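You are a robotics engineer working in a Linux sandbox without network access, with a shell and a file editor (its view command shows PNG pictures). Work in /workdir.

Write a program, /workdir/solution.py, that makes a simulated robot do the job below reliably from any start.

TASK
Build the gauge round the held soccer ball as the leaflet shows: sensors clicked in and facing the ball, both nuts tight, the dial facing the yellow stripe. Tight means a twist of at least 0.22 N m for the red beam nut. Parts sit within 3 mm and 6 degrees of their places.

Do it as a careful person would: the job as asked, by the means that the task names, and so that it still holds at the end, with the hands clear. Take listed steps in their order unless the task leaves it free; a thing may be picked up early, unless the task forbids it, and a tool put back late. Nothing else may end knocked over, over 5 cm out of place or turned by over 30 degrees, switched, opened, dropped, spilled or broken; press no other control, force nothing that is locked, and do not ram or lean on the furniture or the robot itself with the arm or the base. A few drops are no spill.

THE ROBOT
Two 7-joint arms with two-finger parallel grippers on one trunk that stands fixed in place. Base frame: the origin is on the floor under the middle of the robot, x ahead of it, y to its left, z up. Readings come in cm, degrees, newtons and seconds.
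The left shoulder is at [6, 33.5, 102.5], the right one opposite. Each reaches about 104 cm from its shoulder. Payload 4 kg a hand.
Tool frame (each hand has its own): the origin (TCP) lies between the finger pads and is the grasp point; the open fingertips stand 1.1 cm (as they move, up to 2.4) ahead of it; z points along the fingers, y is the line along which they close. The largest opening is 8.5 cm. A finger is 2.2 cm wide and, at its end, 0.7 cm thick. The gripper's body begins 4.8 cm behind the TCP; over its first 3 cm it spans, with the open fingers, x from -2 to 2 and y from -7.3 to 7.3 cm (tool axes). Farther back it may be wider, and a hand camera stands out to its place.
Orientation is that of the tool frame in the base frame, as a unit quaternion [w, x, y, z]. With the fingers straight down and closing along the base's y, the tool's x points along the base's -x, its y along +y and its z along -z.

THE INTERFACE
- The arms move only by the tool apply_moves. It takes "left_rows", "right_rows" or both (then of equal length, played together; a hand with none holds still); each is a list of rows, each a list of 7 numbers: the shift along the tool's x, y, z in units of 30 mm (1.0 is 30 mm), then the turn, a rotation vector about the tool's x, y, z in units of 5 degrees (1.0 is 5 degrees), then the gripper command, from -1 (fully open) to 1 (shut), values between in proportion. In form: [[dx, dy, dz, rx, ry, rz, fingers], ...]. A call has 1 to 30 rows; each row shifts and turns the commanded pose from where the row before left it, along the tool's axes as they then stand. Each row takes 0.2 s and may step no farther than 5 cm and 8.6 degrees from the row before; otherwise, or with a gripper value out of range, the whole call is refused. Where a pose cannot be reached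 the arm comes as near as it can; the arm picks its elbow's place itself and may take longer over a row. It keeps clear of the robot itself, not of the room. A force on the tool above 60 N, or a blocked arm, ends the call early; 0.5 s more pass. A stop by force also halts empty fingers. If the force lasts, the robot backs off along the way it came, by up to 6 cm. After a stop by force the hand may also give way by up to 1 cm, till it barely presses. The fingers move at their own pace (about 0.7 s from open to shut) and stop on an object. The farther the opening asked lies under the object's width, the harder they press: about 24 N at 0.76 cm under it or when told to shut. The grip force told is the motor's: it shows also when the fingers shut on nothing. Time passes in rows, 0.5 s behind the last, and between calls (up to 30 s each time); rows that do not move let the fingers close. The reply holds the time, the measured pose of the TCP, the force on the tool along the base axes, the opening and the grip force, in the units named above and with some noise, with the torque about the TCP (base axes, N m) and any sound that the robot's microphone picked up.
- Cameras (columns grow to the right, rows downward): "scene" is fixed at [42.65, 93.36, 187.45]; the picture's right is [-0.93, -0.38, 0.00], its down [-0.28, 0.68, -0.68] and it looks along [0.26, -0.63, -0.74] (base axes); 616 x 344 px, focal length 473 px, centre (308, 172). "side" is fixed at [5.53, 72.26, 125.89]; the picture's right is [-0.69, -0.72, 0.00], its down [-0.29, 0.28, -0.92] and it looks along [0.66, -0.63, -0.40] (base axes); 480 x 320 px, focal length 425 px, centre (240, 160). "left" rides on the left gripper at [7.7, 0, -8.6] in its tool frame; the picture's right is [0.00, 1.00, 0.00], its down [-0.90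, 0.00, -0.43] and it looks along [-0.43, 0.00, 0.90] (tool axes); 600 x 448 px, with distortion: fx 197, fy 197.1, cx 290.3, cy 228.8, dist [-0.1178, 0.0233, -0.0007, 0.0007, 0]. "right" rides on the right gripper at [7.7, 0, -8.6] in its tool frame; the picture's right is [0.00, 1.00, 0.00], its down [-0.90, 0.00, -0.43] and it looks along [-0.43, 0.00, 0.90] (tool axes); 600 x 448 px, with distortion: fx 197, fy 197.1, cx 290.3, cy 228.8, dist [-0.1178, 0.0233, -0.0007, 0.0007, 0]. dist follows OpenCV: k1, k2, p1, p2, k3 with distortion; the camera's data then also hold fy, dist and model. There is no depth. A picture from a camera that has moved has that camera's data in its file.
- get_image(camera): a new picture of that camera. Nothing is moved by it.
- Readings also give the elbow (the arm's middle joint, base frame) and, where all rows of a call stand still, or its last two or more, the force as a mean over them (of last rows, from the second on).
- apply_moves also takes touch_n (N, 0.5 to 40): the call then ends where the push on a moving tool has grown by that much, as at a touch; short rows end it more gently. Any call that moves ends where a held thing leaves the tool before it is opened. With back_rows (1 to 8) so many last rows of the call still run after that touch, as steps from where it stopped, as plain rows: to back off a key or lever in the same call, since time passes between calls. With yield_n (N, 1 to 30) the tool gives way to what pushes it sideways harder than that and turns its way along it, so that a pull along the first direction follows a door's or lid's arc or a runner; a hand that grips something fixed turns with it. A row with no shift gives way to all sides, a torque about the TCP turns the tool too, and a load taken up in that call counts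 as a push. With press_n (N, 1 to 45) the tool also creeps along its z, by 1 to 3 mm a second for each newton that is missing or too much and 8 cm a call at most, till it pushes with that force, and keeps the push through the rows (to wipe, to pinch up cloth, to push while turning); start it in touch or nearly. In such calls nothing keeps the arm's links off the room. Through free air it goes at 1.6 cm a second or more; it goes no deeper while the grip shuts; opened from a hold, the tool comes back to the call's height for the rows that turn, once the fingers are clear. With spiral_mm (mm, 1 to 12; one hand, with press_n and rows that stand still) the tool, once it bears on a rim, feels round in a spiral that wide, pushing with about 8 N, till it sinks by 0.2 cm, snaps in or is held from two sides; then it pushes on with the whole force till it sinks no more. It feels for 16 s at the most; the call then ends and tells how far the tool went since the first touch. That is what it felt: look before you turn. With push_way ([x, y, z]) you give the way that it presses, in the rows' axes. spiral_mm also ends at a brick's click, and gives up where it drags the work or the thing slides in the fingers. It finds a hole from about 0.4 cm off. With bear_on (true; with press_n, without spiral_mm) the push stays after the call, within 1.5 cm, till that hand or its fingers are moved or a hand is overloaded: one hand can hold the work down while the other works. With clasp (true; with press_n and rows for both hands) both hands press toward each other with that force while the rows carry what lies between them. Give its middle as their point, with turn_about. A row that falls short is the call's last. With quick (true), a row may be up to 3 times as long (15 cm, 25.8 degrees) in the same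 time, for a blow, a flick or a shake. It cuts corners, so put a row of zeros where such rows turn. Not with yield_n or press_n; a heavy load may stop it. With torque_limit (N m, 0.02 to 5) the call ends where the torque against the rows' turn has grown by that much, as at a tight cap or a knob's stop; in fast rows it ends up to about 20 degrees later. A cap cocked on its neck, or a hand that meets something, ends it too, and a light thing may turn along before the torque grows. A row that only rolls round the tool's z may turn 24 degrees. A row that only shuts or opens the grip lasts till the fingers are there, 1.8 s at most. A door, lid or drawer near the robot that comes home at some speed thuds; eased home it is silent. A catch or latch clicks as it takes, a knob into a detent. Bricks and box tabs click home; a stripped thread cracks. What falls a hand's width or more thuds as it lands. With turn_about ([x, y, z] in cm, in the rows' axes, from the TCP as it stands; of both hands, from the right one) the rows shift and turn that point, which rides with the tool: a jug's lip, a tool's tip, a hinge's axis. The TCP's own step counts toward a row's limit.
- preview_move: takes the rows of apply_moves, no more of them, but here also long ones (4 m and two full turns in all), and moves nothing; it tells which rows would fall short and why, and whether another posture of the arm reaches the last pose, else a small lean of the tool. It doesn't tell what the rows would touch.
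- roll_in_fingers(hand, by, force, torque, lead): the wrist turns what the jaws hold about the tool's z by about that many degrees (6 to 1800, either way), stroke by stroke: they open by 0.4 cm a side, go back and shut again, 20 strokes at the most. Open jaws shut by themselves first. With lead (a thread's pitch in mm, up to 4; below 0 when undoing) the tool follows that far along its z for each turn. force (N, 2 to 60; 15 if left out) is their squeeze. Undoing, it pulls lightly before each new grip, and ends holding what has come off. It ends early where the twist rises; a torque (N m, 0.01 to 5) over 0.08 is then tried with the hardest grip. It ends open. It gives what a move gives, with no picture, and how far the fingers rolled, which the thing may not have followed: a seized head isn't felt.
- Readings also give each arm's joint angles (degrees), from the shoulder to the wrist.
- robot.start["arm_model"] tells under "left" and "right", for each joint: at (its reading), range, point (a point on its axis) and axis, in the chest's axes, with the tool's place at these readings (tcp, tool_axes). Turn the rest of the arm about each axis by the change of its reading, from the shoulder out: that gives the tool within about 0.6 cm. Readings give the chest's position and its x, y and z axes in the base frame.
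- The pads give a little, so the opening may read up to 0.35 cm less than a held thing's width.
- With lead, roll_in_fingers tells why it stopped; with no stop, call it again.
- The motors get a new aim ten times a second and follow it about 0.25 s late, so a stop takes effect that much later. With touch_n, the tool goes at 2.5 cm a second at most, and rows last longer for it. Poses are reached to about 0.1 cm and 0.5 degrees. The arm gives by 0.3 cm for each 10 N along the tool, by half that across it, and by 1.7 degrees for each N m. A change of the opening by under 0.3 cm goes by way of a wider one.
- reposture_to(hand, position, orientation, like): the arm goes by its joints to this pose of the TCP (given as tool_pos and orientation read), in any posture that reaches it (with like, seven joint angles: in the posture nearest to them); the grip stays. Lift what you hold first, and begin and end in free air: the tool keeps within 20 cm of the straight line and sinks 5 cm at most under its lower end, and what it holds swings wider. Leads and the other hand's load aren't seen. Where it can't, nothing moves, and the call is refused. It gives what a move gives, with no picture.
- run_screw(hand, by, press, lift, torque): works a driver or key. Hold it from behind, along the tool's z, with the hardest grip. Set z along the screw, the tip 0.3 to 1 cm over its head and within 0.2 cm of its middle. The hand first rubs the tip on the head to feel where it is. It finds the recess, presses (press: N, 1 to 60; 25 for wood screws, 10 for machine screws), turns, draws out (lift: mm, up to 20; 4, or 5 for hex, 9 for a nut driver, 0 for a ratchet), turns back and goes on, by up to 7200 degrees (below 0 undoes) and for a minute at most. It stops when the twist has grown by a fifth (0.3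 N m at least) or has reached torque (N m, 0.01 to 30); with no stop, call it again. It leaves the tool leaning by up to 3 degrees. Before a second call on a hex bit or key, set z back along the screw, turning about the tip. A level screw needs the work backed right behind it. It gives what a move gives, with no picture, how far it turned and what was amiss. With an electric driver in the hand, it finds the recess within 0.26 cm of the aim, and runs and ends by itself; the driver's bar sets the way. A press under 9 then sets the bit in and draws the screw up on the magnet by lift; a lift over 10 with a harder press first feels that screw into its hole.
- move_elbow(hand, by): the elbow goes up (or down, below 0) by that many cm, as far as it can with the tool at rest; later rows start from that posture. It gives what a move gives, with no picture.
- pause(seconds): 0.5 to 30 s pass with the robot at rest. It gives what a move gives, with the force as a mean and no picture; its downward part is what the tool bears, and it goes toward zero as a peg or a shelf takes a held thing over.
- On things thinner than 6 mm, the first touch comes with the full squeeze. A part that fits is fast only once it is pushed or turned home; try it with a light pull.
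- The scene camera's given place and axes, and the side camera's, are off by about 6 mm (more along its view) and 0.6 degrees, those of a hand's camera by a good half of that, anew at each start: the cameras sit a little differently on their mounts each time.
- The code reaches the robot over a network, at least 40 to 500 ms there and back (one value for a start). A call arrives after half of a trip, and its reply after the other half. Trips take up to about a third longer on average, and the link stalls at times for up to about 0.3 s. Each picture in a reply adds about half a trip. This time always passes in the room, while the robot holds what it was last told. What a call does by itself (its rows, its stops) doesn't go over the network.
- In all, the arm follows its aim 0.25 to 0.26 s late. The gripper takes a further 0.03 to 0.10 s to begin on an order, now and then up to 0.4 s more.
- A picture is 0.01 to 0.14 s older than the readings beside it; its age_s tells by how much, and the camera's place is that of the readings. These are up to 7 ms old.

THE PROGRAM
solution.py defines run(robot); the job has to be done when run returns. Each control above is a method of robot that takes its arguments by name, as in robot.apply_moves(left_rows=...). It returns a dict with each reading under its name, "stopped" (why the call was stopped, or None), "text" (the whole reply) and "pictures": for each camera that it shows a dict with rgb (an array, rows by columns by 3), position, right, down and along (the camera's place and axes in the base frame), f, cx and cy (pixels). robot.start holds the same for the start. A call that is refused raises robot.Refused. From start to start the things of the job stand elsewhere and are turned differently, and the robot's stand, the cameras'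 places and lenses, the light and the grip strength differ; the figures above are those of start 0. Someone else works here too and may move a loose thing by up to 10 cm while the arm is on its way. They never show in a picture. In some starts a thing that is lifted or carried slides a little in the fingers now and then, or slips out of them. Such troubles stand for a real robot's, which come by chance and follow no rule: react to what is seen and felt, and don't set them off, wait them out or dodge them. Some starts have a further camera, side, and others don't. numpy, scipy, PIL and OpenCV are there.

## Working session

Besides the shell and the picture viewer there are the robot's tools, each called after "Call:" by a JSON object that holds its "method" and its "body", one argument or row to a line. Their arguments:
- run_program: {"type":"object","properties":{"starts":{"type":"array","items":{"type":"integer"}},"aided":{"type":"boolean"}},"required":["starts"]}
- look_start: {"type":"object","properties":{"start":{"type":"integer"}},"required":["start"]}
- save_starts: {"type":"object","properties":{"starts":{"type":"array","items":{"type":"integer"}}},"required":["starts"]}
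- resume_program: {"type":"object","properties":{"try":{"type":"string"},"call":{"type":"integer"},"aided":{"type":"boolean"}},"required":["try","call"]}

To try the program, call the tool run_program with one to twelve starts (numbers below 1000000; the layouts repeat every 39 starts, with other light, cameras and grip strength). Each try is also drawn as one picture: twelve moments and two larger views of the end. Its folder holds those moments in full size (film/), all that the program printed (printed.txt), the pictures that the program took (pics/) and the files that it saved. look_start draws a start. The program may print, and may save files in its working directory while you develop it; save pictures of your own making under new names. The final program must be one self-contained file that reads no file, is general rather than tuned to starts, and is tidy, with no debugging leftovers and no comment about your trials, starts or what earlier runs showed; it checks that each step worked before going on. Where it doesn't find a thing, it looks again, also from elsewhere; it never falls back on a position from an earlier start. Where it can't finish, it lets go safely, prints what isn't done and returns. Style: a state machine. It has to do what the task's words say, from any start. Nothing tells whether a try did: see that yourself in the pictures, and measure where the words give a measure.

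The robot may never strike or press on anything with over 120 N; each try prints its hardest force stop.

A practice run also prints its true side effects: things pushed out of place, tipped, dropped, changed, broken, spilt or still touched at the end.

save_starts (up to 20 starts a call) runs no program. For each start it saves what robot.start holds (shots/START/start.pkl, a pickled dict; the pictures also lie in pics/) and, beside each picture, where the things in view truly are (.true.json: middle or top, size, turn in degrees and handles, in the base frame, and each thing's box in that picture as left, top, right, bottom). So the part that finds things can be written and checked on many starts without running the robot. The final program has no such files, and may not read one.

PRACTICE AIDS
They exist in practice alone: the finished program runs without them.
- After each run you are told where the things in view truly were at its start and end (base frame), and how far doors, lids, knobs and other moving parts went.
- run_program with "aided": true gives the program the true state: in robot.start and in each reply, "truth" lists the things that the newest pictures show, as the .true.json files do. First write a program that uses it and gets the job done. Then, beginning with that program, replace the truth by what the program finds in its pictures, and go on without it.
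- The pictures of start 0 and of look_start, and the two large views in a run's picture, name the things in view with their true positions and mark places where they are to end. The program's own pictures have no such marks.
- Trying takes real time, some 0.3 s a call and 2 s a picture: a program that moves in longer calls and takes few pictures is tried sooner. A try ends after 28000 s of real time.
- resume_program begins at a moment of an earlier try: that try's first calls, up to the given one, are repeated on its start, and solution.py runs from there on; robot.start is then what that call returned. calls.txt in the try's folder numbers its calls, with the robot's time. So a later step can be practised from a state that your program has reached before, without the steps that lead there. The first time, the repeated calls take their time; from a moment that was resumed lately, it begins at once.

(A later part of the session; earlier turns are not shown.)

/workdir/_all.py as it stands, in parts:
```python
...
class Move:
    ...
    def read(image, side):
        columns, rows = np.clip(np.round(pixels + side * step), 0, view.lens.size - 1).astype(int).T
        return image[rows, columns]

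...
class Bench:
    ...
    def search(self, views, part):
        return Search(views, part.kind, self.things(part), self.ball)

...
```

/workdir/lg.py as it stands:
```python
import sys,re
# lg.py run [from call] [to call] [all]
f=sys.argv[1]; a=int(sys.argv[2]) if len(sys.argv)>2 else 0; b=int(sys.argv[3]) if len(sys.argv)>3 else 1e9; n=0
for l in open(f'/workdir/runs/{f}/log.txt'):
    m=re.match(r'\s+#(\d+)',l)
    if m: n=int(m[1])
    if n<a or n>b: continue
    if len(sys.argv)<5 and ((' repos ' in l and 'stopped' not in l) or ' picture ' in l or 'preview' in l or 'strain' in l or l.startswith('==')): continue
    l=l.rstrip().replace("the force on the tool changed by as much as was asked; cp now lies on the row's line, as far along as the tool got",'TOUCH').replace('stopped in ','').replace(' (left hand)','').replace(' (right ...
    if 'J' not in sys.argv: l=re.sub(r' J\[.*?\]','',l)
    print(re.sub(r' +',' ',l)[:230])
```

```bash
cd /workdir && cat src/d_motion.py src/e_grips.py
```

```text
# --------------------------------------------------------------------------- keeping clear

BENCH_TOP = 74.0
BENCH_FRONT, BENCH_BACK, BENCH_RIGHT, BENCH_LEFT = 51.0, 96.0, -70.0, 50.0
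BENCH = box(BENCH_FRONT, 130, BENCH_RIGHT, 150, 0, BENCH_TOP)
WALL = box(-50, 130, BENCH_RIGHT - 30, BENCH_RIGHT, 0, 250)
NEXT_TABLE = box(BENCH_FRONT, 130, BENCH_LEFT + 3, 150, BENCH_TOP, BENCH_TOP + 6)      # with the things on it
LEAFLET = shift(105.5, 25, 86) @ turn(y=30), np.array([1.5, 22, 16]), False
TRUNK = box(-20, 16, -45, 45, 0, 92)
FURNITURE = [BENCH, WALL, NEXT_TABLE, LEAFLET, TRUNK]
ROOMY = 3.0     # gaps are told up to this size


class Room:
    """Everything that a moving arm has to keep clear of: boxes, cylinders and balls."""

    def __init__(self, boxes, balls):
        self.solids = [Solids([solid]) for solid in boxes]
        self.bounds = np.array([(pose[:3, 3], np.abs(pose[:3, :3]) @ half) for pose, half, _ in boxes])
        self.balls = np.reshape(balls, (-1, 4))

    def gaps(self, middles, radii):
        """For each set of balls, given as (sets, balls, 3), the smallest gap to anything."""
        points = middles.reshape(-1, 3)
        sizes = np.broadcast_to(radii, middles.shape[:2]).ravel()
        gaps = np.full(len(points), ROOMY)
        if not len(points):
            return gaps
        columns, span = np.ascontiguousarray(points.T), sizes + ROOMY
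        low, high = (columns - span).min(1), (columns + span).max(1)

        def near(middle, half):
            if (middle + half < low).any() or (middle - half > high).any():
                return ()
            close = np.flatnonzero(np.abs(columns[1] - middle[1]) < half[1] + span)
            for axis in (2, 0):
                close = close[np.abs(columns[axis, close] - middle[axis]) < half[axis] + span[close]]
            return close

        for solid, (middle, half) in zip(self.solids, self.bounds):
            close = near(middle, half)
            if len(close):
                gaps[close] = np.minimum(gaps[close], solid.distances(points[close])[0] - sizes[close])
        for ball in self.balls:
            close = near(ball[:3], np.full(3, ball[3]))
            if len(close):
                distances = np.linalg.norm(points[close] - ball[:3], axis=1)
                gaps[close] = np.minimum(gaps[close], distances - ball[3] - sizes[close])
        return gaps.reshape(middles.shape[:2]).min(1)

    def tool_gaps(self, tools, balls):
        return self.gaps(carry(tools, balls[:, :3]), balls[:, 3])


# --------------------------------------------------------------------------- an arm's joints

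LINK_RADIUS = 7.0
LEAST_PLAY = np.array([3, 3, 3, 10, 3, 3, 3])      # what a path leaves each joint before its stop
EASES = np.array([np.ones(7), [2, 1.5, 0.8, 0.9, 0.9, 0.65, 1]])     # two guesses at which joints the robot likes to move
SWIVELS = np.radians([0, -15, 15, -30, 30, -45, 45, -62, 62, -80, 80])


def cross_matrix(axis):
    return np.cross(np.eye(3), axis)


def zyz_angles(rotations, sign):
    return np.stack([np.arctan2(sign * rotations[..., 1, 2], sign * rotations[..., 0, 2]),
                     sign * np.arccos(np.clip(rotations[..., 2, 2], -1, 1)),
                     np.arctan2(sign * rotations[..., 2, 1], -sign * rotations[..., 2, 0])], -1)


class Chain:
    """One arm's kinematics. Postures are rows of seven joint angles."""

    def __init__(self, start, hand):
        model = start["arm_model"][hand]
        chest, tool = shift(*start["chest position"]), shift(*model["tcp"])
        chest[:3, :3], tool[:3, :3] = np.transpose(start["chest axes"]), np.transpose(model["tool_axes"])
        self.given, self.limits = np.array(model["at"]), np.array(model["range"])
        self.points = carry(chest, np.array(model["point"]))
        self.axes = unit(np.array(model["axis"]) @ chest[:3, :3].T)
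        self.crosses = [cross_matrix(axis) for axis in self.axes]
        self.tool = chest @ tool
        tool, points, axes = (value[0] for value in self.forward(np.zeros((1, 7))))
        self.shoulder = np.r_[points[0, :2], points[1, 2]]
        self.upper, self.fore, self.hand = np.diff([points[1, 2], points[3, 2], points[5, 2], tool[2, 3]])
        self.signs, self.upright_tool = np.sign(axes[:, 1] + axes[:, 2]), np.round(tool[:3, :3])

    def forward(self, postures):
        """The tool's pose, and a point on each joint's axis and its direction."""
        angles = np.radians(postures - self.given)[..., None, None]
        pose = np.tile(np.eye(4), (len(postures), 1, 1))
        step, points, axes = pose.copy(), [], []
        for i, (point, axis, cross) in enumerate(zip(self.points, self.axes, self.crosses)):
            points.append(pose[:, :3, :3] @ point + pose[:, :3, 3])
            axes.append(pose[:, :3, :3] @ axis)
            step[:, :3, :3] = np.eye(3) + np.sin(angles[:, i]) * cross + (1 - np.cos(angles[:, i])) * (cross @ cross)
            step[:, :3, 3] = point - step[:, :3, :3] @ point
            pose = pose @ step
        return pose @ self.tool, np.stack(points, 1), np.stack(axes, 1)

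    def links(self, points):
        """Middles of balls along the upper arm and the forearm."""
        shoulder, elbow, wrist = points[:, 1:2], points[:, 3:4], points[:, 5:6]
        return np.concatenate([shoulder + (elbow - shoulder) * np.linspace(0.5, 1, 4)[:, None],
                               elbow + (wrist - elbow) * np.linspace(0.2, 1, 5)[:, None]], 1)

    def play(self, postures):
        """How far each joint is from its nearer stop."""
        return np.minimum(postures - self.limits[:, 0], self.limits[:, 1] - postures)

    def strain(self, postures, least_play=LEAST_PLAY):
        """How awkward postures are: near a joint's stop, or with the elbow or the wrist straight."""
        play = self.play(postures)
        strain = (ramp(play, 25, 0) ** 2).sum(-1) + ramp(postures[..., 3], 40, 10) ** 2
        strain += 0.3 * ramp(np.abs(postures[..., 5]), 25, 0)
        return np.where((play > least_play).all(-1), strain, np.inf)

    def rough_postures(self, tools):
        """For each tool pose, postures with the elbow swung to several sides, and their strain."""
        line = tools[:, :3, 3] - self.hand * tools[:, :3, 2] - self.shoulder
        length = np.linalg.norm(line, axis=1)[:, None, None]
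        way = unit(line)[:, None]
        bend = np.arccos(np.clip((length ** 2 - self.upper ** 2 - self.fore ** 2) / (2 * self.upper * self.fore), -1, 1))
        lift = np.arctan2(self.fore * np.sin(bend), self.upper + self.fore * np.cos(bend))
        up = unit(UP - way[..., 2:] * way)
        out = np.cos(SWIVELS)[:, None] * up + np.sin(SWIVELS)[:, None] * np.cross(up, way)
        hinge = np.cross(out, way)

        def link_axes(angle):
            along = np.cos(angle) * way + np.sin(angle) * out
            return np.stack([np.cross(hinge, along), hinge, along], -1)

        upper = link_axes(lift)
        wrist = np.swapaxes(link_axes(lift - bend), -1, -2) @ (tools[:, None, :3, :3] @ self.upright_tool.T)
        arm = np.concatenate([zyz_angles(upper, 1), np.broadcast_to(bend, hinge[..., :1].shape)], -1)
        postures = np.concatenate([np.concatenate([arm, zyz_angles(wrist, sign)], -1) for sign in (1, -1)], 1)
        postures = np.degrees(postures * self.signs)
        elbows = self.shoulder + self.upper * upper[..., 2]
        swung = 0.5 * SWIVELS ** 2 + 2 * ramp(elbows[..., 1], BENCH_RIGHT + 20, BENCH_RIGHT + 8)
        return postures, self.strain(postures) + np.tile(swung, 2)

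    def follow(self, postures, tool, rounds=3, ease=EASES[0]):
        """The postures after the least change that brings the tool to a pose, and whether it does."""
        for count in range(rounds + 1):
            now, points, axes = self.forward(postures)
            twist = np.cross(now[:, :3, :3], tool[..., :3, :3], axis=-2).sum(-1) / 2
            miss = np.c_[tool[..., :3, 3] - now[:, :3, 3], 30 * twist]
            if count == rounds:
                return postures, np.abs(miss).max(1) < 0.15
            slopes = np.concatenate([np.cross(axes, now[:, None, :3, 3] - points), 30 * axes], 2) * ease[..., None]
            pull = np.linalg.solve(np.swapaxes(slopes, 1, 2) @ slopes + 0.5 * np.eye(6), miss[..., None])
            postures = postures + np.clip(ease * np.degrees(slopes @ pull)[..., 0], -20, 20)

    def trace(self, postures, tools, room=None):
        """Follows a row of tool poses: the postures at each, and the worst strain on the way.

        Where the second guess at the joints' shares leads to quite another posture, that one counts as well.
        """
        count, postures = len(postures), np.tile(postures, (2, 1))
        trail, worst, ease = [], np.zeros(2 * count), np.repeat(EASES, count, 0)
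        least_play = np.minimum(self.play(postures) - 1, LEAST_PLAY)
        for tool in tools:
            postures, reached = self.follow(postures, tool, 3 if trail else 5, ease)
            strains = np.where(reached, self.strain(postures, least_play), np.inf)
            doubt = np.abs(postures[count:] - postures[:count]).max(1)
            strains[count:] = np.where(doubt > 45, strains[count:], 0) + 0.5 * ramp(doubt, 25, 70)
            worst = np.maximum(worst, strains)
            trail.append(postures)
            if not np.isfinite(worst[:count]).any():
                break
        trail = np.array(trail)
        if room is not None and np.isfinite(worst).any():
            worst += self.crowding(trail, room)
        return trail[:, :count], worst.reshape(2, -1).max(0)

    def crowding(self, trail, room):
        """How near the links come to things along trails of postures; they may always leave a tight place."""
        links = self.links(self.forward(trail.reshape(-1, 7))[1])
        gaps = room.gaps(links, LINK_RADIUS).reshape(len(trail), -1)
        to_wall = links[:, 3, 1].reshape(len(trail), -1) - BENCH_RIGHT      # the elbow may swing farther than thought
        clear = (gaps > np.minimum(gaps[0] - 0.5, 0)) & (to_wall > np.minimum(to_wall[0] - 1, 10))
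        return np.where(clear, 0.5 * ramp(gaps, ROOMY, 0) + 2 * ramp(to_wall, 20, 10), np.inf).max(0)


def along(tools, spacing=3.0):
    """The poses of a path with corners at the given poses, filled in at even steps."""
    filled = [tools[0]]
    for a, b in zip(tools, tools[1:]):
        distance, angle = apart(a, b)
        count = max(1, math.ceil(max(distance, angle / 4) / spacing))
        filled += [between(a, b, (i + 1) / count) for i in range(count)]
    return np.array(filled)


def drop_risk(places):
    """How bad it would be to lose a load at these places: high up, off the bench or out of reach."""
    x, height = places[..., 0], np.maximum(places[..., 2] - BENCH_TOP - 5, 0)
    spread = 4 + 0.35 * height
    return height / 6 + 8 * ramp(x - spread, BENCH_FRONT, BENCH_FRONT - 8) + 8 * ramp(x + spread, BENCH_BACK, BENCH_BACK + 8)


def fewer(balls, slack=0.9):
    """The largest balls, without those that stand out little from them."""
    kept = balls[:0]
    for ball in balls[np.argsort(-balls[:, 3])]:
        if (np.linalg.norm(kept[:, :3] - ball[:3], axis=1) + ball[3] > kept[:, 3] + slack + 0.8).all():
            kept = np.r_[kept, [ball]]
    return kept


class Way:
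    """Paths of a tool between two poses, straight from corner to corner.

    A corner is a place and how far the turn has got, counted as 1 cm for each TURN_RATE degrees.
    """

    TURN_RATE = 3.0

    def __init__(self, chain, room, balls, start, goal, loaded=False, long_turn=False):
        self.chain, self.room, self.balls, self.loaded = chain, room, balls, loaded
        self.poses = np.array([start, goal])
        spin = rotation_vector(inverse(start) @ goal)
        self.axis, angle = unit(spin), np.linalg.norm(spin) - 360 * long_turn
        self.ends = np.array([[*start[:3, 3], 0], [*goal[:3, 3], angle / self.TURN_RATE]])

    def sample(self, corners, count):
        """For each set of corners: points at even steps, their tool poses and the path's length."""
        ends = np.broadcast_to(self.ends, (len(corners), 2, 4))
        corners = np.concatenate([ends[:, :1], corners, ends[:, 1:]], 1)
        legs = np.diff(corners, axis=1)
        lengths = np.linalg.norm(legs, axis=2) + 1e-6
        marks = lengths.sum(1)[:, None] * np.linspace(0, 1, count)
        done = np.clip((marks[:, :, None] - (lengths.cumsum(1) - lengths)[:, None]) / lengths[:, None], 0, 1)
        points = corners[:, :1] + done @ legs
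        turns = Rotation.from_rotvec(np.outer(points[..., 3], self.axis * self.TURN_RATE), degrees=True)
        tools = np.tile(np.eye(4), (len(turns), 1, 1))
        tools[:, :3, :3], tools[:, :3, 3] = self.poses[0, :3, :3] @ turns.as_matrix(), points.reshape(-1, 4)[:, :3]
        return points, tools, lengths.sum(1)

    def shortfall(self, points, tools, balls, wanted):
        """The gaps on the way, and how far they fall under what is wanted; less is, near the ends."""
        gaps = self.room.tool_gaps(tools, balls).reshape(points.shape[:2])
        away = np.linalg.norm(points[:, :, None] - self.ends, axis=3)
        least = (np.minimum(gaps[0, [0, -1]], wanted) - 0.15 + away * wanted / 14).min(2)
        return gaps, np.maximum(np.minimum(least, wanted) - gaps, 0)

    def costs(self, corners, balls):
        points, tools, lengths = self.sample(corners, 30)
        short = self.shortfall(points, tools, balls, ROOMY)[1]
        reach = np.linalg.norm(tools[:, :3, 3] - self.chain.hand * tools[:, :3, 2] - self.chain.shoulder, axis=1)
        longest = max(self.chain.upper + self.chain.fore - 4, reach[0], reach[29])
        short += (np.maximum(reach - longest, 0) + np.maximum(38 - reach, 0)).reshape(short.shape) / 2
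        risk = drop_risk(points) if self.loaded else 0
        return lengths * (1 + risk + 12 * short).mean(1) + 40 * short.max(1) ** 2 * (1 + 2 * self.loaded)

    def best_corners(self, rounds=12, count=90):
        """Corners improved by trial, from coarse to fine; the best come first."""
        balls = fewer(self.balls)
        corners = np.linspace(*self.ends, 5)[None, 1:4]
        if not self.loaded and self.costs(corners, balls)[0] < 1.05 * np.linalg.norm(self.ends[1] - self.ends[0]) + 1:
            return corners
        shares = np.sort(DICE.random((3 * count, 3, 4)) ** DICE.choice([0.3, 1, 3], (3 * count, 1, 4)), 1)
        chances = self.ends[0] + shares * (self.ends[1] - self.ends[0])
        chances += (DICE.normal([-7, 0, 5, 0], [9, 5, 9, 0], (3 * count, 1, 4)) * DICE.random((3 * count, 3, 1)) ** 0.3)
        corners = np.concatenate([corners, chances])
        for size in np.geomspace(9, 1.5, rounds):
            best = corners[np.argsort(self.costs(corners, balls))[:10]]
            steps = DICE.normal(0, size, (count, 3, 4)) * (DICE.random((count, 3, 4)) < 0.3)
            corners = np.concatenate([best, best[DICE.integers(10, size=count)] + steps])
        return best

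    def rows(self):
        """The tool's poses row by row, slower where things are near; None if no way is clear."""
< truncated lines 278-353 >
...rrow are grips for a cramped seat.
    """

    def __init__(self, name, shape, colour, faces, alike, rests, hover, rim, home=0.35, narrow=()):
        self.name, self.shape, self.colour, self.narrow = name, shape, colour, narrow
        self.hover, self.rim, self.home = hover, rim, home
        self.coarse = np.random.default_rng(0).permutation(len(shape.points))[:160]
        self.spots = shape.points[self.coarse[:6]]
        self.extent = np.ptp(shape.points, axis=0)
        self.size = np.linalg.norm(self.extent)
        self.long = self.size > 20
        self.alike = np.array(alike)
        self.balls = shape.balls()
        self.middle = np.average(self.balls[:, :3], 0, self.balls[:, 3] ** 3)
        self.faces = faces
        self.rests = [self.laid(rest) for rest in rests]

    def angle(self, pose, other):
        """The least turn that makes the part look the same at two poses."""
        traces = ((pose @ self.alike)[:, :3, :3] * other[:3, :3]).sum((1, 2))
        return math.degrees(math.acos(np.clip((traces.max() - 1) / 2, -1, 1)))

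    def laid(self, pose):
        """The pose moved so that the part's middle is over the origin and it touches height 0."""
        lowest = min((pose @ frame)[2, 3] - sum(self.extents(pose @ frame, half, is_round))
                     for frame, half, is_round in self.shape.boxes)
        return shift(*-carry(pose, self.middle)[:2], -lowest) @ pose

    @staticmethod
    def extents(pose, half, is_round):
        drop = np.abs(pose[2, :3]) * half
        return (math.hypot(*drop[:2]), drop[2]) if is_round else drop

    def grips(self):
        """Tool poses in the part's axes, their widths and their costs."""
        grips = [*self.narrow] + [grip for face in self.faces for grip in grips_across(*face)]
        tools, widths, costs = (np.array(column) for column in zip(*grips))
        itself, clear = Room(self.shape.boxes, []), np.zeros(len(grips), bool)
        for width in set(widths):
            clear[widths == width] = itself.tool_gaps(tools[widths == width], gripper_balls(width + 1)) > 0.25
        return tools[clear], widths[clear], costs[clear]


AS_BUILT, ON_SIDE, ON_BACK, ON_FRONT, ON_HEAD = np.eye(4), turn(x=90), turn(y=-90), turn(y=90), turn(x=180)
ACROSS_X, ACROSS_Y = turn(z=90), np.eye(4)

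# By an upper corner, which keeps the knuckles clear of the ball and the post.
CORNER_GRIPS = [(turn(z=side) @ shift(-0.9, 0, SENSOR_HEIGHT) @ aim(0, pitch, camera_up)
                 @ shift(offset if camera_up else -offset, 0, 1.3 - fingertip(2.4)), 2.4, 1.2 - offset)
                for side in (90, -90) for pitch, offset in ((40, 0), (35, -0.15), (30, -0.3), (25, -0.45))
                for camera_up in (True, False)]

SPACER_RIM = POST_LENGTH - SOCKET_HEIGHT
CARRIER_RIM = SPACER_RIM - SPACER_HEIGHT
DIAL_RIM = POST_LENGTH + BEAM_THICKNESS + FLANGE_HEIGHT - BALL_HEIGHT - BALL_RADIUS     # when its tip reaches the ball

POST = Kind("post", post_shape(), "grey", [(ACROSS_Y, 3.0, patch(-1.5, 1.5, z - 2, z + 2)) for z in (12, 14)],
            spins(90), [ON_SIDE], SOCKET_HEIGHT + 3, SOCKET_HEIGHT, 1.0)
SPACER = Kind("spacer", spacer_shape(), "blue", [(ACROSS_Y, 4.0, patch(-2, 2, 0, 6))],
              spins(90), [AS_BUILT, ON_SIDE], SPACER_RIM + STUD_LENGTH + 1.3, SPACER_RIM)
CARRIER = Kind("carrier", carrier_shape(), "orange",
               [(ACROSS_Y, 4.4, patch(-2.2, 2.2, 0, 2.6)), (shift(z=1.3) @ ON_SIDE, 2.6, patch(1.6, 4.4, -1.4, 1.4), 30),
                (shift(1.8) @ ACROSS_X, 7.96, patch(-1.4, 1.4, 0, 2.6), 15)],
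               [AS_BUILT], [AS_BUILT, ON_BACK, ON_HEAD, ON_SIDE, ON_SIDE @ ON_HEAD],
               CARRIER_RIM + STUD_LENGTH + 1.3, CARRIER_RIM)
SENSOR = Kind("sensor", sensor_shape(), "black",
              [(ACROSS_X, 2.4, patch(-0.9, 0.9, 0, 3.2)), (ACROSS_Y, 1.8, patch(-1.2, 1.2, 0, 3.2))],
              [AS_BUILT], [ON_SIDE, ON_SIDE @ turn(z=180), ON_HEAD, ON_BACK, ON_FRONT],
              PEG_LENGTH + 0.45, PEG_LENGTH, 0.8, CORNER_GRIPS)
BEAM = Kind("beam", beam_shape(), "grey", [(ACROSS_Y, 3.0, patch(-2, 2, 0, 1.6), 5)],
            spins(180), [AS_BUILT, ON_SIDE], STUD_LENGTH + 1.0, STUD_LENGTH, 0.5)
NUT = Kind("nut", nut_shape(), "red", [(ACROSS_Y, 3.4, patch(-0.5, 0.5, 0, 1.8))],
           spins(15), [AS_BUILT, ON_SIDE], STUD_LENGTH - BEAM_THICKNESS + 1.5, STUD_LENGTH - BEAM_THICKNESS, 0.97)
BUSH = Kind("bush", bush_shape(), "yellow", [(ACROSS_Y, 2.6, patch(-0.5, 0.5, -0.3, 0.7))],
            spins(15), [AS_BUILT, ON_HEAD, turn(x=70)], BUSH_SHANK + 1.5, BUSH_SHANK, 0.8)
DIAL = Kind("dial", dial_shape(), "black or white",
            [(ACROSS_Y, 5.6, patch(-1, 1, DIAL_MIDDLE - 1.6, DIAL_MIDDLE + 0.2)),
             (ACROSS_X, 2.0, patch(-1.8, 1.8, DIAL_MIDDLE - 1.8, DIAL_MIDDLE + 1.8))],
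            [AS_BUILT], [ON_BACK, ON_FRONT], DIAL_RIM + 1.5, DIAL_RIM, 0.6)


# --------------------------------------------------------------------------- planning a move

STAND_OFF = 8.0         # how far the open hand stands back from a part
LEAST_GAP = 0.1
SLACKS = (0.9, 0.5, 0.2)


def straight_up(height):
    return np.array([[0, 0, height]], float)


class Site:
    """Poses at which a part may be taken or left. lead are the shifts by which it gets free of them.

    On its way down the part can bear on a rim at the height rim, and is in once it is under the
    height home. stroke is how far the hand must be able to turn it clockwise there. At a cramped
    site only the part's narrow grips will do, and they go with less than the usual clearance.
    """

    def __init__(self, poses, lead, room, rim=0.0, home=0.35, stroke=0, cramped=False):
        self.poses, self.lead, self.room = np.reshape(poses, (-1, 4, 4)), lead, room
        self.rim, self.home, self.stroke, self.cramped = rim, home, stroke, cramped

    def but(self, **changes):
        return Site(**{**vars(self), **changes})


class Stance:
    """How one arm holds a part at a site, and how its hand comes and goes.

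    The open hand moves between tool and back, the loaded one between tool and top.
    """

    def __init__(self, site, part, grip, opening, way, cost):
        self.site, self.part, self.grip, self.opening, self.cost = site, part, grip, opening, cost
        self.tool = part @ grip
        self.back = shift(*way * STAND_OFF) @ self.tool
        self.lead = [shift(*offset) @ self.tool for offset in site.lead]
        self.top = self.lead[-1]
        self.postures = None

    def path(self, loaded):
        """The tool's poses here, when the hand comes loaded or empty."""
        turned = [self.part @ turn(z=-angle) @ self.grip for angle in range(15, self.site.stroke + 1, 15)]
        return along([*self.lead[::-1], self.tool, *turned, *turned[::-1], self.tool, self.back] if loaded
                     else [self.back, self.tool, *self.lead], 4)

    def settle(self, chain, loaded):
        """Finds the postures in which the arm can arrive, easiest first; tells whether there are any."""
        path = self.path(loaded)
        postures, strains = (value[0] for value in chain.rough_postures(path[:1]))
        fair = np.isfinite(strains)
        if fair.any():
            trail, worst = chain.trace(postures[fair], path, self.site.room)
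            total = worst + strains[fair]
            order = np.argsort(total)[:np.isfinite(total).sum()]
            if len(order):
                self.postures, self.last_postures, self.strain = trail[0, order], trail[-1, order], worst[order[0]]
        return self.postures is not None


def tight(gaps):
    return np.where(gaps > LEAST_GAP, 1.2 * ramp(gaps, 0.8, 0) ** 2 + 0.2 * ramp(gaps, ROOMY, 0), np.inf)


class Options:
    """The cost of each wanted grip of a part, for each of its like poses, at one site with one arm."""

    def __init__(self, kind, site, chain, wanted=True, grips=None):
        self.kind, self.site = kind, site
        self.grips, widths, self.grip_costs = grips or kind.grips
        self.parts = (site.poses[:, None] @ kind.alike).reshape(-1, 4, 4)
        self.costs = np.full((len(self.grips), len(self.parts)), np.inf)
        self.openings, self.ways = np.zeros(self.costs.shape), np.zeros(self.costs.shape + (3,))
        wanted = wanted & (np.arange(len(widths)) < (len(kind.narrow) if site.cramped else np.inf))
        for width in set(widths[wanted]):
            rows, columns = np.nonzero(np.outer(wanted & (widths == width), np.ones(len(self.parts), bool)))
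            self.rate(rows, columns, width, chain)
        self.costs = np.max([np.roll(self.costs, steps, 1) for steps in range(site.stroke // 15 + 1)], 0)

    def rate(self, rows, columns, width, chain):
        room, lead, leeway = self.site.room, self.site.lead, 0.4 * self.site.cramped
        tools, costs = self.parts[columns] @ self.grips[rows], np.zeros(len(rows))

        def keep(more):
            nonlocal rows, columns, tools, costs
            fair = np.isfinite(more)
            rows, columns, tools, costs = rows[fair], columns[fair], tools[fair], (costs + more)[fair]
            return fair

        keep(0.5 * ramp(tools[:, 2, 0], 0, -0.5))      # the camera sees less from under the hand
        keep(self.site.stroke / 25 * np.hypot(*tools[:, :2, 2].T) ** 2)     # a leaning hand swings wide
        wrists = tools[:, :3, 3] - chain.hand * tools[:, :3, 2]
        reach = np.linalg.norm(wrists - chain.shoulder, axis=1)
        cramp = 1.5 * ramp(wrists[:, 0] - STAND_OFF * tools[:, 0, 2], 27, 17)       # the wrist comes near the trunk
        keep(np.where((reach < chain.upper + chain.fore) & (wrists[:, 2] > BENCH_TOP), cramp, np.inf))
        for offset in (lead[-1], np.zeros(3)):
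            keep(chain.rough_postures(shift(*offset) @ tools)[1].min(1, initial=np.inf) / 2)
        shut, gaps = gripper_balls(width), np.full(len(tools), ROOMY)
        for moved in along([np.eye(4)] + [shift(*offset) for offset in lead], 2.5):
            gaps = np.minimum(gaps, room.tool_gaps(moved @ tools, shut) + leeway)
            gaps = gaps[keep(np.where(gaps > LEAST_GAP, 0, np.inf))]
        best, openings, ways = np.full(len(tools), np.inf), np.zeros(len(tools)), np.zeros((len(tools), 3))
        for slack, upward in itertools.product(SLACKS, (0, 1, 8)):
            opening, way = min(width + 2 * slack, WIDEST), unit(upward * UP - tools[:, :3, 2])
            reach = np.linalg.norm(tools[:, :3, 3] - chain.hand * tools[:, :3, 2] + STAND_OFF * way - chain.shoulder, axis=1)
            penalty = 0.5 / (opening - width) + 0.03 * min(upward, 3) + ramp(reach - chain.upper - chain.fore, -5, 0)
            trying = np.flatnonzero(best > tight(gaps) + penalty)
            least = gaps[trying]
            for distance in (0, 1.2, 2.5, 4, 6, STAND_OFF):
                moved = tools[trying]
                moved[:, :3, 3] += distance * way[trying]
                least = np.minimum(least, room.tool_gaps(moved, gripper_balls(opening)) + leeway)
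                better = tight(least) + penalty[trying] < best[trying]
                trying, least = trying[better], least[better]
            best[trying], openings[trying], ways[trying] = tight(least) + penalty[trying], opening, way[trying]
        self.costs[rows, columns], self.openings[rows, columns], self.ways[rows, columns] = costs + best, openings, ways

    @property
    def least(self):
        return self.costs.min(1)

    def cheapest_grips(self, count):
        """The cheapest grips, at most two for each way of pointing the tool."""
        totals, wanted = self.grip_costs + self.least, np.zeros(len(self.grips), bool)
        for row in np.argsort(totals)[:np.isfinite(totals).sum()]:
            same = np.abs(self.grips[wanted, :3, :3] - self.grips[row, :3, :3]).max((1, 2)) < 0.01
            wanted[row] = same.sum() < 2 and wanted.sum() < count
        return wanted

    def by_pose(self):
        """For each of the site's poses, the cost of each grip there."""
        return self.costs.reshape(len(self.grips), len(self.site.poses), -1).min(2).T

    def stances(self, row, most=3):
        for column in np.argsort(self.costs[row])[:most]:
            if np.isfinite(self.costs[row, column]):
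                yield Stance(self.site, self.parts[column], self.grips[row], self.openings[row, column],
                             self.ways[row, column], self.costs[row, column])


class Move:
    """One arm takes a part with one grip from one stance to another."""

    def __init__(self, arm, part, width, take, leave, cost):
        self.arm, self.part, self.width, self.take, self.leave, self.cost = arm, part, width, take, leave, cost
        self.rows = self.postures = self.strain = None

    @property
    def path(self):
        return [*self.take.path(False), *self.rows, *self.leave.path(True)]

    def resembles(self, other):
        distance, angle = apart(self.take.tool, other.take.tool)
        return self.arm is other.arm and distance < 1 and angle < 8

    def route(self):
        """Finds the way between the stances and the postures to begin in; tells whether there is one."""
        take, leave = self.take, self.leave
        balls = loaded_balls(self.width, self.part.kind, inverse(take.grip))
        for rows, strains in ways(self.arm.chain, take.site.room, balls, take.top, leave.top,
                                  take.last_postures, leave.path(True), loaded=True):
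            strains = strains + 0.02 * np.arange(len(strains))
            if strains.min() < max(take.strain, leave.strain) + 1.0:
                order = np.argsort(strains)[:(strains < strains.min() + 0.5).sum()]
                self.rows, self.postures, self.strain = rows, take.postures[order], strains.min()
                return True
        return False


def loaded_balls(opening, kind, held):
    """The hand and the part in it as balls in tool axes."""
    return np.r_[gripper_balls(round(opening, 1)), np.c_[carry(held, kind.balls[:, :3]), kind.balls[:, 3]]]


def moves_between(arm, part, source, target, tries=14):
    """The cheapest moves between the Options at two sites."""
    grips, widths, grip_costs = part.kind.grips
    totals, moves = grip_costs + source.least + target.least, []
    for _ in range(tries):
        row = totals.argmin()
        if not np.isfinite(totals[row]) or len({id(move.take) for move in moves}) >= 4:
            break
        totals[np.abs(grips[:, :3, :3] - grips[row, :3, :3]).max((1, 2)) < 0.01] = np.inf
        takes = [stance for stance in source.stances(row) if stance.settle(arm.chain, False)]
        leaves = [stance for stance in target.stances(row) if takes and stance.settle(arm.chain, True)]
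        for take, leave in itertools.product(takes, leaves):
            turning = apart(take.top, leave.top)[1]
            cost = grip_costs[row] + take.cost + leave.cost + (take.strain + leave.strain) / 2 + turning / 200
            moves.append(Move(arm, part, widths[row], take, leave, cost))
    return moves
```

```bash
cd /workdir && cat > slips.py <<'E'
import sys,re,glob
for f in sorted(glob.glob('/workdir/runs/0[12]*_start*/log.txt')):
    L=open(f).read().split('\n')
    for i,l in enumerate(L):
        if 'held thing left' in l and l.lstrip().startswith('#'):
            plan=next(x for x in L[i::-1] if x.startswith('plan'))
            tag=next(x for x in L[i::-1] if x.startswith('=='))
            prev=next(x for x in L[i-1::-1] if x.lstrip().startswith('#') and ' p[' in x)
            fo=next((x for x in L[i:] if 'found' in x and 'None' not in x or x.startswith('plan')),'')
            print(f.split('/')[-2],tag.split(' n ')[0][3:],re.search(r'row \d+',l)[0],re.search(r'w[\d.]+/[\d.]+',prev)[0],re.search(r'p\[.*?\]',prev)[0],'->',re.search(r'p\[.*?\]',l)[0],l.split('heard:')[1] if 'heard:' in l else '')
            print('     ',re.sub(r' +',' ',plan)[:200]); print('     ',re.sub(r' +',' ',fo)[:150])
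E
python3 slips.py; sed -n 275,301p src/d_motion.py; sed -n 1,55p src/e_grips.py
```

```text
    def rows(self):
        """The tool's poses row by row, slower where things are near; None if no way is clear."""
        for corners in self.best_corners()[:4, None]:
            length = self.sample(corners, 2)[2][0]
            points, tools, _ = self.sample(corners, 3 + int(length / 0.5))
            gaps, short = self.shortfall(points, tools, self.balls, 1.0)
            if not short.any():
                steps = np.abs(np.diff(points[0], axis=0))
                steps = np.maximum(np.linalg.norm(steps[:, :3], axis=1), steps[:, 3] * self.TURN_RATE / 1.6)
                clock = np.cumsum(steps / np.clip(0.8 + gaps[0, 1:], 1, 2.6 if self.loaded else 3.8))
                return tools[1:][np.diff(np.floor(clock), append=np.inf) > 0]
        return None


def ways(chain, room, balls, start, goal, postures, onward=(), loaded=False):
    """Clear paths that an arm can follow from some of its postures, and then through onward.

    Gives each path's rows and the strain for each posture. The turn may go either way round.
    """
    for long_turn in (False, True)[:1 + (apart(start, goal)[1] > 70)]:
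        way = Way(chain, room, balls, start, goal, loaded, long_turn)
        straight = way.sample(way.ends[None, :1], 3 + int(np.linalg.norm(way.ends[1] - way.ends[0]) / 3))[1]
        if np.isfinite(chain.trace(postures, [*straight, *onward])[1]).any() or not long_turn:
            rows = way.rows()
            if rows is not None:
                yield rows, chain.trace(postures, [*rows, *onward], room)[1]


# --------------------------------------------------------------------------- ways to hold a part

def patch(x0, x1, z0, z1):
    """Sample points on the face that a pad may press on."""
    xs, zs = (np.linspace(a + 0.1, b - 0.1, max(4, round((b - a) / 0.2))) for a, b in ((x0, x1), (z0, z1)))
    return np.array(list(itertools.product(xs, zs)))


def bargains(costs, drawbacks):
    """Those choices that are clearly cheaper than all with a smaller drawback."""
    chosen, least = set(), np.inf
    for i in np.lexsort((costs, np.round(drawbacks / 0.08))):
        if costs[i] < least - 0.07:
            chosen.add(i)
            least = costs[i]
    return chosen


def grips_across(frame, width, face, step=10):
    """Tool poses that close along the frame's y on a face in its x-z plane, each with a cost.

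    A grip is the cheaper the wider its contact and the nearer that lies to the face's middle.
    Dearer ones are kept where they reach less far in or less far down.
    """
    middle, size = face.mean(0), np.ptp(face, axis=0) / 2 + 0.1
    depths, offsets = np.array(list(itertools.product(np.geomspace(0.7, 3.7, 16), np.arange(-1.6, 1.7, 0.2)))).T
    grips = []
    for angle in range(0, 360, step):
        axes = turn(y=angle)
        side, ahead = ((face - middle) @ axes[::2, :3:2][:2]).T
        tips = ahead.min() + depths
        touched = (np.abs(side - offsets[:, None]) < 1.0) & (ahead < tips[:, None] - 0.15)
        share = touched / np.maximum(touched.sum(1, keepdims=True), 1)
        centre = share @ face
        spread = np.sqrt(np.maximum(share @ (face ** 2).sum(1) - (centre ** 2).sum(1), 1e-3))
        costs = 0.8 / spread + np.abs(centre - middle) / size @ [1.2, 0.2] + 0.1 * np.abs(offsets)
        costs[costs > 3.2] = np.inf
        drop = -tips * axes[2, 2] - offsets * axes[2, 0]
        for i in bargains(costs, depths) | bargains(costs, drop):
            tool = frame @ shift(middle[0], 0, middle[1]) @ axes @ shift(offsets[i], 0, tips[i] - fingertip(width))
            grips += [(tool @ flip, width, costs[i]) for flip in spins(180)]
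    return grips


class Kind:
    """What there is to know about one sort of part.

    alike are the poses that map it onto itself, and rests those in which it can lie on a bench at
    height 0. Over its seat it is first held at the height hover; rim and home are those of the
    seat's Site, and narrow are grips for a cramped seat.
    """

    def __init__(self, name, shape, colour, faces, alike, rests, hover, rim, home=0.35, narrow=()):Traceback (most recent call last):
  File "/workdir/slips.py", line 10, in <module>
    print(f.split('/')[-2],tag.split(' n ')[0][3:],re.search(r'row \d+',l)[0],re.search(r'w[\d.]+/[\d.]+',prev)[0],re.search(r'p\[.*?\]',prev)[0],'->',re.search(r'p\[.*?\]',l)[0],l.split('heard:')[1] if 'heard:' in l else '')
                                                   ~~~~~~~~~~~~~~~~~~~~~~~^^^
TypeError: 'NoneType' object is not subscriptable
```

```bash
cd /workdir && sed -i "s/re.search(r'row \\\\d+',l)\[0\]/(re.search(r'row \\\\d+',l) or ['-'])[0]/" slips.py && python3 slips.py
```

```text
011_start3 left spacer/bring - w3.97/30.1 p[ 87.55 -34.44  84.45] -> p[ 99.67 -17.14 103.18]  thud
      plan True right 3.47 p[ 87.5 -34.4 79.4] yaw59 pitch50 camdown 5.80 -> p[71.4 7.7 85.6] yaw-0 pitch50 camdown 5.80
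      
019_start1 left post/bring row 16 w3.03/31.6 p[69.47 23.64 76.9 ] -> p[68.41 14.24 86.74] 
      plan True 0 left 3.52 0.31 p[69.5 23.6 76.9] yaw-4 pitch0 camup 4.80 -> p[70.3 7.6 89.2] yaw-0 pitch90 camup 4.80
       found post [70.9 8. 90.6] lean 0 yaw -91 sup 0.28 n 78 sc 0.24 true [71.3, 16.0, 75.5] tilt 90
019_start3 right post/bring row 9 w2.99/31.0 p[71.61 18.87 77.07] -> p[70.1  15.65 85.87] 
      plan True 0 left 4.64 0.12 p[71.4 19. 77. ] yaw-54 pitch0 camup 4.80 -> p[ 70.2 -27.3 87.2] yaw-0 pitch90 camup 4.80
       found post [ 71.8 -27.3 90.5] lean 0 yaw 90 sup 0.00 n 0 sc 0.21 true [74.6, 19.3, 75.5] tilt 90
019_start6 right nut/screw row 16 w5.18/0.1 p[ 71.49 -27.56 108.14] -> p[ 72.06 -27.8  108.95] 
      plan True 0 right 5.87 0.00 p[ 57.1 -31.3 77.2] yaw56 pitch30 camup 5.20 -> p[ 71.6 -27.7 107.8] yaw60 pitch30 camup 5.20
       found nut [ 71.8 -27.4 105.5] lean 0 yaw 90 sup 0.00 n 0 sc 0.00 true [71.8, -27.3, 105.5] tilt 0
020_start9 left post/bring row 9 w2.98/24.0 p[77.24 17.18 77.18] -> p[75.05 15.5  84.14] 
      plan True 0 left 3.23 0.23 p[77.3 17.3 77.1] yaw1 pitch10 camup 4.80 -> p[70.2 7.6 88.9] yaw-0 pitch100 camup 4.80
       found post [71.2 7.1 90.1] lean 3 yaw -90 sup 0.24 n 40 sc 0.27 true [78.7, 16.7, 75.5] tilt 90
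020_start9 left post/bring row 13 w3.01/23.5 p[77.43 16.49 77.02] -> p[76.43 15.64 86.38] 
      plan True 0 left 3.15 0.29 p[77.7 16.6 77.2] yaw5 pitch11 camup 4.80 -> p[70.2 7.6 88.9] yaw-0 pitch100 camup 4.80
       found post [71.5 9.6 90.2] lean 1 yaw -90 sup 0.25 n 29 sc 0.26 true [79.0, 14.3, 75.5] tilt 90
021_start17 left nut/bring row 12 w3.33/28.1 p[56.8  11.28 77.04] -> p[60.94 11.21 94.36] 
      plan True 0 left 6.45 0.00 p[56.8 11.2 77. ] yaw32 pitch40 camup 5.20 -> p[ 71.4 7.3 107.6] yaw30 pitch40 camup 5.20
       found nut [ 71.5 8.1 104.4] lean 14 yaw -91 sup 0.50 n 4 sc 0.03 true [57.9, 11.8, 74.9] tilt 0
021_start17 bush/bring row 10 w2.59/28.4 p[55.42  1.65 77.26] -> p[53.54  2.39 89.82] 
      plan True 0 right 5.41 0.00 p[55.5 1.7 77.3] yaw80 pitch60 camup 4.40 -> p[ 71.6 -11.1 107. ] yaw75 pitch60 camup 4.40
       found bush [ 71.9 -9.8 104.4] lean 0 yaw -0 sup 0.00 n 0 sc 0.00 true [54.5, 3.0, 75.3] tilt 86
021_start19 left post/bring row 26 w3.02/31.3 p[70.58 25.95 76.89] -> p[70.29  9.19 97.82] 
      plan True 0 left 3.57 0.29 p[70.6 25.9 76.9] yaw137 pitch0 camdown 4.80 -> p[70.2 7.7 89.2] yaw-0 pitch90 camup 4.80
       found post [71.7 8. 90.5] lean 1 yaw -90 sup 0.38 n 120 sc 0.24 true [83.4, 15.1, 75.5] tilt 90
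021_start19 left spacer/bring row 24 w4.01/30.1 p[ 73.95 -49.05  79.12] -> p[ 77.15 -18.77 109.79]  thud, thud
      plan True 0 right 5.19 0.26 p[ 73.9 -49.1 79.2] yaw-13 pitch60 camup 5.80 -> p[71. 7.7 85.4] yaw-0 pitch60 camup 5.80
       found spacer [71.3 7.9 83.2] lean 1 yaw -92 sup 0.50 n 40 sc 0.18 true [71.8, -27.3, 83.2] tilt 0
021_start19 left nut/bring row 10 w3.37/30.9 p[55.58  9.48 77.07] -> p[58.58  5.63 88.11]  thud
      plan True 0 left 6.55 0.00 p[55.8 9.5 77.1] yaw34 pitch40 camup 5.20 -> p[ 70.9 7.3 107.7] yaw30 pitch40 camup 5.20
       found nut [ 70.9 7.7 104.8] lean 13 yaw -91 sup 0.44 n 4 sc 0.03 true [71.8, -27.3, 105.5] tilt 0
021_start20 right spacer/bring row 21 w4.01/21.5 p[ 83.39 -39.52  79.26] -> p[ 71.24 -27.22 112.13]  thud, thud
      plan True 0 right 3.04 0.30 p[ 83.4 -39.5 79.2] yaw-12 pitch60 camup 5.80 -> p[ 71.3 -27.3 85.4] yaw-0 pitch60 camup 5.80
       found spacer [ 71.7 -27.5 83.1] lean 7 yaw 90 sup 0.59 n 79 sc 0.15 true [79.4, -48.5, 77.0] tilt 0
021_start22 left carrier/bring row 10 w4.39/25.0 p[ 56.16 -17.65  76.92] -> p[ 55.58 -16.93  88.82] 
      plan True 0 left 3.56 0.24 p[ 56.4 -17.9 76.8] yaw-30 pitch60 camup 6.20 -> p[71.8 8.4 89.1] yaw-90 pitch60 camup 6.20
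       found carrier [71.8 6.1 87.7] lean 1 yaw -90 sup 0.41 n 38 sc 0.07 true [56.9, -18.3, 75.3] tilt 0
021_start22 bush/bring row 7 w2.51/24.5 p[60.94  4.46 77.28] -> p[60.77  3.91 83.7 ] 
      plan True 0 left 5.32 0.00 p[60.9 4.4 77.3] yaw-81 pitch60 camup 4.40 -> p[ 71.4 -8.4 107. ] yaw-75 pitch60 camup 4.40
       found bush [ 71.8 -9.7 104.4] lean 0 yaw -0 sup 0.00 n 0 sc 0.00 true [61.0, 2.9, 75.2] tilt 0
021_start22 bush/bring row 9 w2.56/24.7 p[60.31  3.21 77.62] -> p[58.78  5.01 88.76] 
      plan True 0 right 5.34 0.00 p[60.3 3.4 77.7] yaw-19 pitch40 camup 4.40 -> p[ 71. -9.5 107.4] yaw-15 pitch40 camup 4.40
       found bush [ 71.8 -9.7 104.4] lean 0 yaw -0 sup 0.00 n 0 sc 0.00 true [60.7, 2.4, 75.2] tilt 0
021_start23 right post/bring row 8 w2.96/37.1 p[66.8  16.6  76.84] -> p[66.12 15.12 83.21] 
      plan True 0 left 4.50 0.11 p[66.8 16.7 76.9] yaw9 pitch0 camup 4.80 -> p[ 70.4 -27.4 89.2] yaw-0 pitch90 camup 4.80
       found post [ 70.6 -27.7 90.3] lean 1 yaw 85 sup 0.73 n 8 sc 0.23 true [68.0, 16.7, 75.5] tilt 90
021_start24 left post/bring row 16 w2.98/28.7 p[71.7  25.42 77.05] -> p[76.43 19.21 87.23]  thud
      plan True 0 left 3.53 0.30 p[71.5 25.6 77.1] yaw-38 pitch0 camup 4.80 -> p[70.2 7.7 87.2] yaw0 pitch90 camup 4.80
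       found post [71.8 7.6 90.5] lean 0 yaw -90 sup 0.10 n 12 sc 0.26 true [78.4, 23.3, 75.5] tilt 90
021_start24 left carrier/bring row 12 w4.37/28.6 p[ 56.24 -24.92  76.84] -> p[ 60.44 -23.13  95.07]  thud
      plan True 0 left 3.80 0.24 p[ 56.3 -25. 76.8] yaw-30 pitch60 camup 6.20 -> p[71.8 8.3 89. ] yaw-90 pitch60 camup 6.20
       found carrier [71.8 6. 87.6] lean 1 yaw -90 sup 0.43 n 3 sc 0.04 true [71.8, -25.5, 87.5] tilt 0
```

```bash
cd /workdir && ls runs/021_start24 | head -20; ls runs/021_start24/pics | wc -l; ls runs/021_start24/film; sed -n 238,246p runs/021_start24/calls.txt | cut -c1-400; python3 lg.py 021_start24 236 250 all; cat devlog.py
```

```text
calls.txt
film
film.png
log.txt
m0042.pkl
m0044.pkl
m0048.pkl
m0055.pkl
m0065.pkl
m0067.pkl
m0082.pkl
m0084.pkl
m0087.pkl
m0094.pkl
m0106.pkl
m0108.pkl
m0112.pkl
m0121.pkl
m0125.pkl
m0127.pkl
226
00_0s.png
01_30s.png
02_102s.png
03_130s.png
04_181s.png
05_228s.png
06_321s.png
07_410s.png
08_570s.png
09_703s.png
10_923s.png
11_983s.png
238 554.0 s apply_moves
239 554.2 s get_image
240 555.5 s apply_moves
241 557.4 s apply_moves
242 560.4 s apply_moves
243 561.2 s preview_move
244 565.8 s apply_moves
245 567.1 s apply_moves
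246 567.4 s preview_move
 #236 t549.0 l apply10 p[ 50.2 -21.31 80.8 ] F[-0.7 -0.5 -0.4] T[0.0 0.03 -0.01] w6.16/0.1
 #237 picture left
 match approach [-0.06 0.03 -0. ][-0. -0. 0.6] sup 0.95 n 171 sc 0.73 ERR [-0.04 -0.04 0. ] tilt 0/0
== left carrier/pick n 237 cpu 129 mem 256
 #238 t554.0 l apply6 {touch_n: 6} p[ 56.11 -24.84 76.76] F[-0.1 -0.4 -0.4] T[-0.01 0.0 0.0] w6.16/0.1
 #239 picture left
 match alone [-0.03 -0.03 -0. ][-0. -0. -0.2] sup 0.89 n 147 sc 0.68 ERR [-0.07 -0.07 -0. ] tilt 0/0
 match between [-0.01 -0.02 -0. ][-0. -0. -0.1] sup 0.86 n 435 sc 0.75 ERR [-0.05 -0.07 -0. ] tilt 0/0
 #240 t555.5 l apply1 {touch_n: 6} p[ 56.24 -24.91 76.81] F[-0.1 -0.4 0.0] T[-0.04 0.0 0.03] w6.16/0.0
 #241 t557.4 l apply1 p[ 56.24 -24.92 76.84] F[-0.08 0.28 0.14] T[-0.01 -0.01 -0.04] w4.37/28.6
== left carrier/bring n 241 cpu 129 mem 256
 #242 t560.4 l apply30 p[ 60.44 -23.13 95.07] F[0.2 0.0 2.8] T[0.1 0.29 -0.09] w0.0/22.4 row 12: the held thing left the tool heard: thud
SETBACK row 12: the held thing left the tool; the commanded pose is now the measured one
== left carrier/recover n 242 cpu 129 mem 256
== left carrier/look_round n 242 cpu 129 mem 256
 strain 0.00 1.30
 preview every row is in reach
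 #244 t565.8 l apply18 p[ 42.21 38.07 108.03] F[0.3 0.4 0.4] T[-0.02 -0.01 0.0] w0.0/22.1
 #245 t567.1 r apply1 p[ 42.09 -41.95 107.93] F[-0.09 0.01 0.01] T[0.03 0.02 -0.01] w8.51/0.1
 strain 0.00 1.30
 preview every row is in reach
 #247 t569.2 r apply5 p[ 53.73 -31.96 105.21] F[0.4 -0.5 0.4] T[0.04 0.02 0.0] w8.51/0.0
 #248 picture right
 strain 0.00 1.30
 preview every row is in reach
 #250 t571.6 r apply5 p[ 55.85 -26.97 89.31] F[0.8 -0.7 1.0] T[0.01 -0.01 -0.01] w8.51/0.1
import pickle,time,os,re
import numpy as np
from scipy.spatial.transform import Rotation
np.set_printoptions(precision=2,suppress=True,linewidth=250)
class Log:
    def __init__(s): s.f=None; s.n=0; s.pics=0; s.t=0; s.tag=''; s.truth=None
    def __call__(s,*a):
        if s.f is None: s.f=open('log.txt' if '/runs/' in os.getcwd() else '/dev/stdout','a')
        print(*[('%.2f'%x if isinstance(x,float) else x) for x in a],file=s.f,flush=True)
    def call(s,arm,control,k,o):
        s.n+=1; h=arm.hand; s.t=o['time']
        g={a:(np.round(b,2).tolist()) for a,b in k.items() if not a.endswith('rows') and a not in('hand','position','orientation','like','push_way','turn_about')}
        n=len(k.get(h+'_rows',[])); extra=[l for l in o['text'].split('\n') if not re.match(r'(time|left|right|chest|stopped|truth)',l)]
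        s(f"  #{s.n} t{o['time']} {h[0]} {control[:5]}{n or ''} {g or ''} p{np.array(o[h+'_tool_pos'])} F{o.get(h+'_mean force',o[h+'_wrist_force'])} T{o[h+'_wrist_torque']} w{o[h+'_gripper_width']}/{o[h+'_grasp_force']} J{np.round(o[h+'_joint angles']).astype(int).tolist()}",(o['stopped'] or '').replace('the commanded pose','cp')[:170],'|'.join(extra)[:300])
    def picture(s,arm,p,o={}):
        s.truth=o.get('truth')
        s.n+=1; s.pics+=1
        q={k:v for k,v in p.items() if k!='rgb'}
        import cv2
        cv2.imwrite(f'p{s.n:04d}.png',np.asarray(p['rgb'])[...,::-1])
        pickle.dump(dict(pic=q,hand=arm.hand,opening=arm.opening,given=arm.lens.given,mount=arm.lens.mount,wood=arm.lens.wood,held=arm.held,tag=s.tag,truth=s.truth),open(f'p{s.n:04d}.pkl','wb'))
        s(f"  #{s.n} picture {arm.hand}")
LOG=Log()
def desc(T):
    z=T[:3,2]; return 'p%s yaw%.0f pitch%.0f %s'%(T[:3,3].round(1),np.degrees(np.arctan2(z[1],z[0])),np.degrees(np.arccos(np.clip(-z[2],-1,1))),'camup' if T[2,0]>0 else 'camdown')
def six(T): return '%s%s'%(T[:3,3].round(2),np.degrees(Rotation.from_matrix(T[:3,:3]).as_rotvec()).round(1))
```

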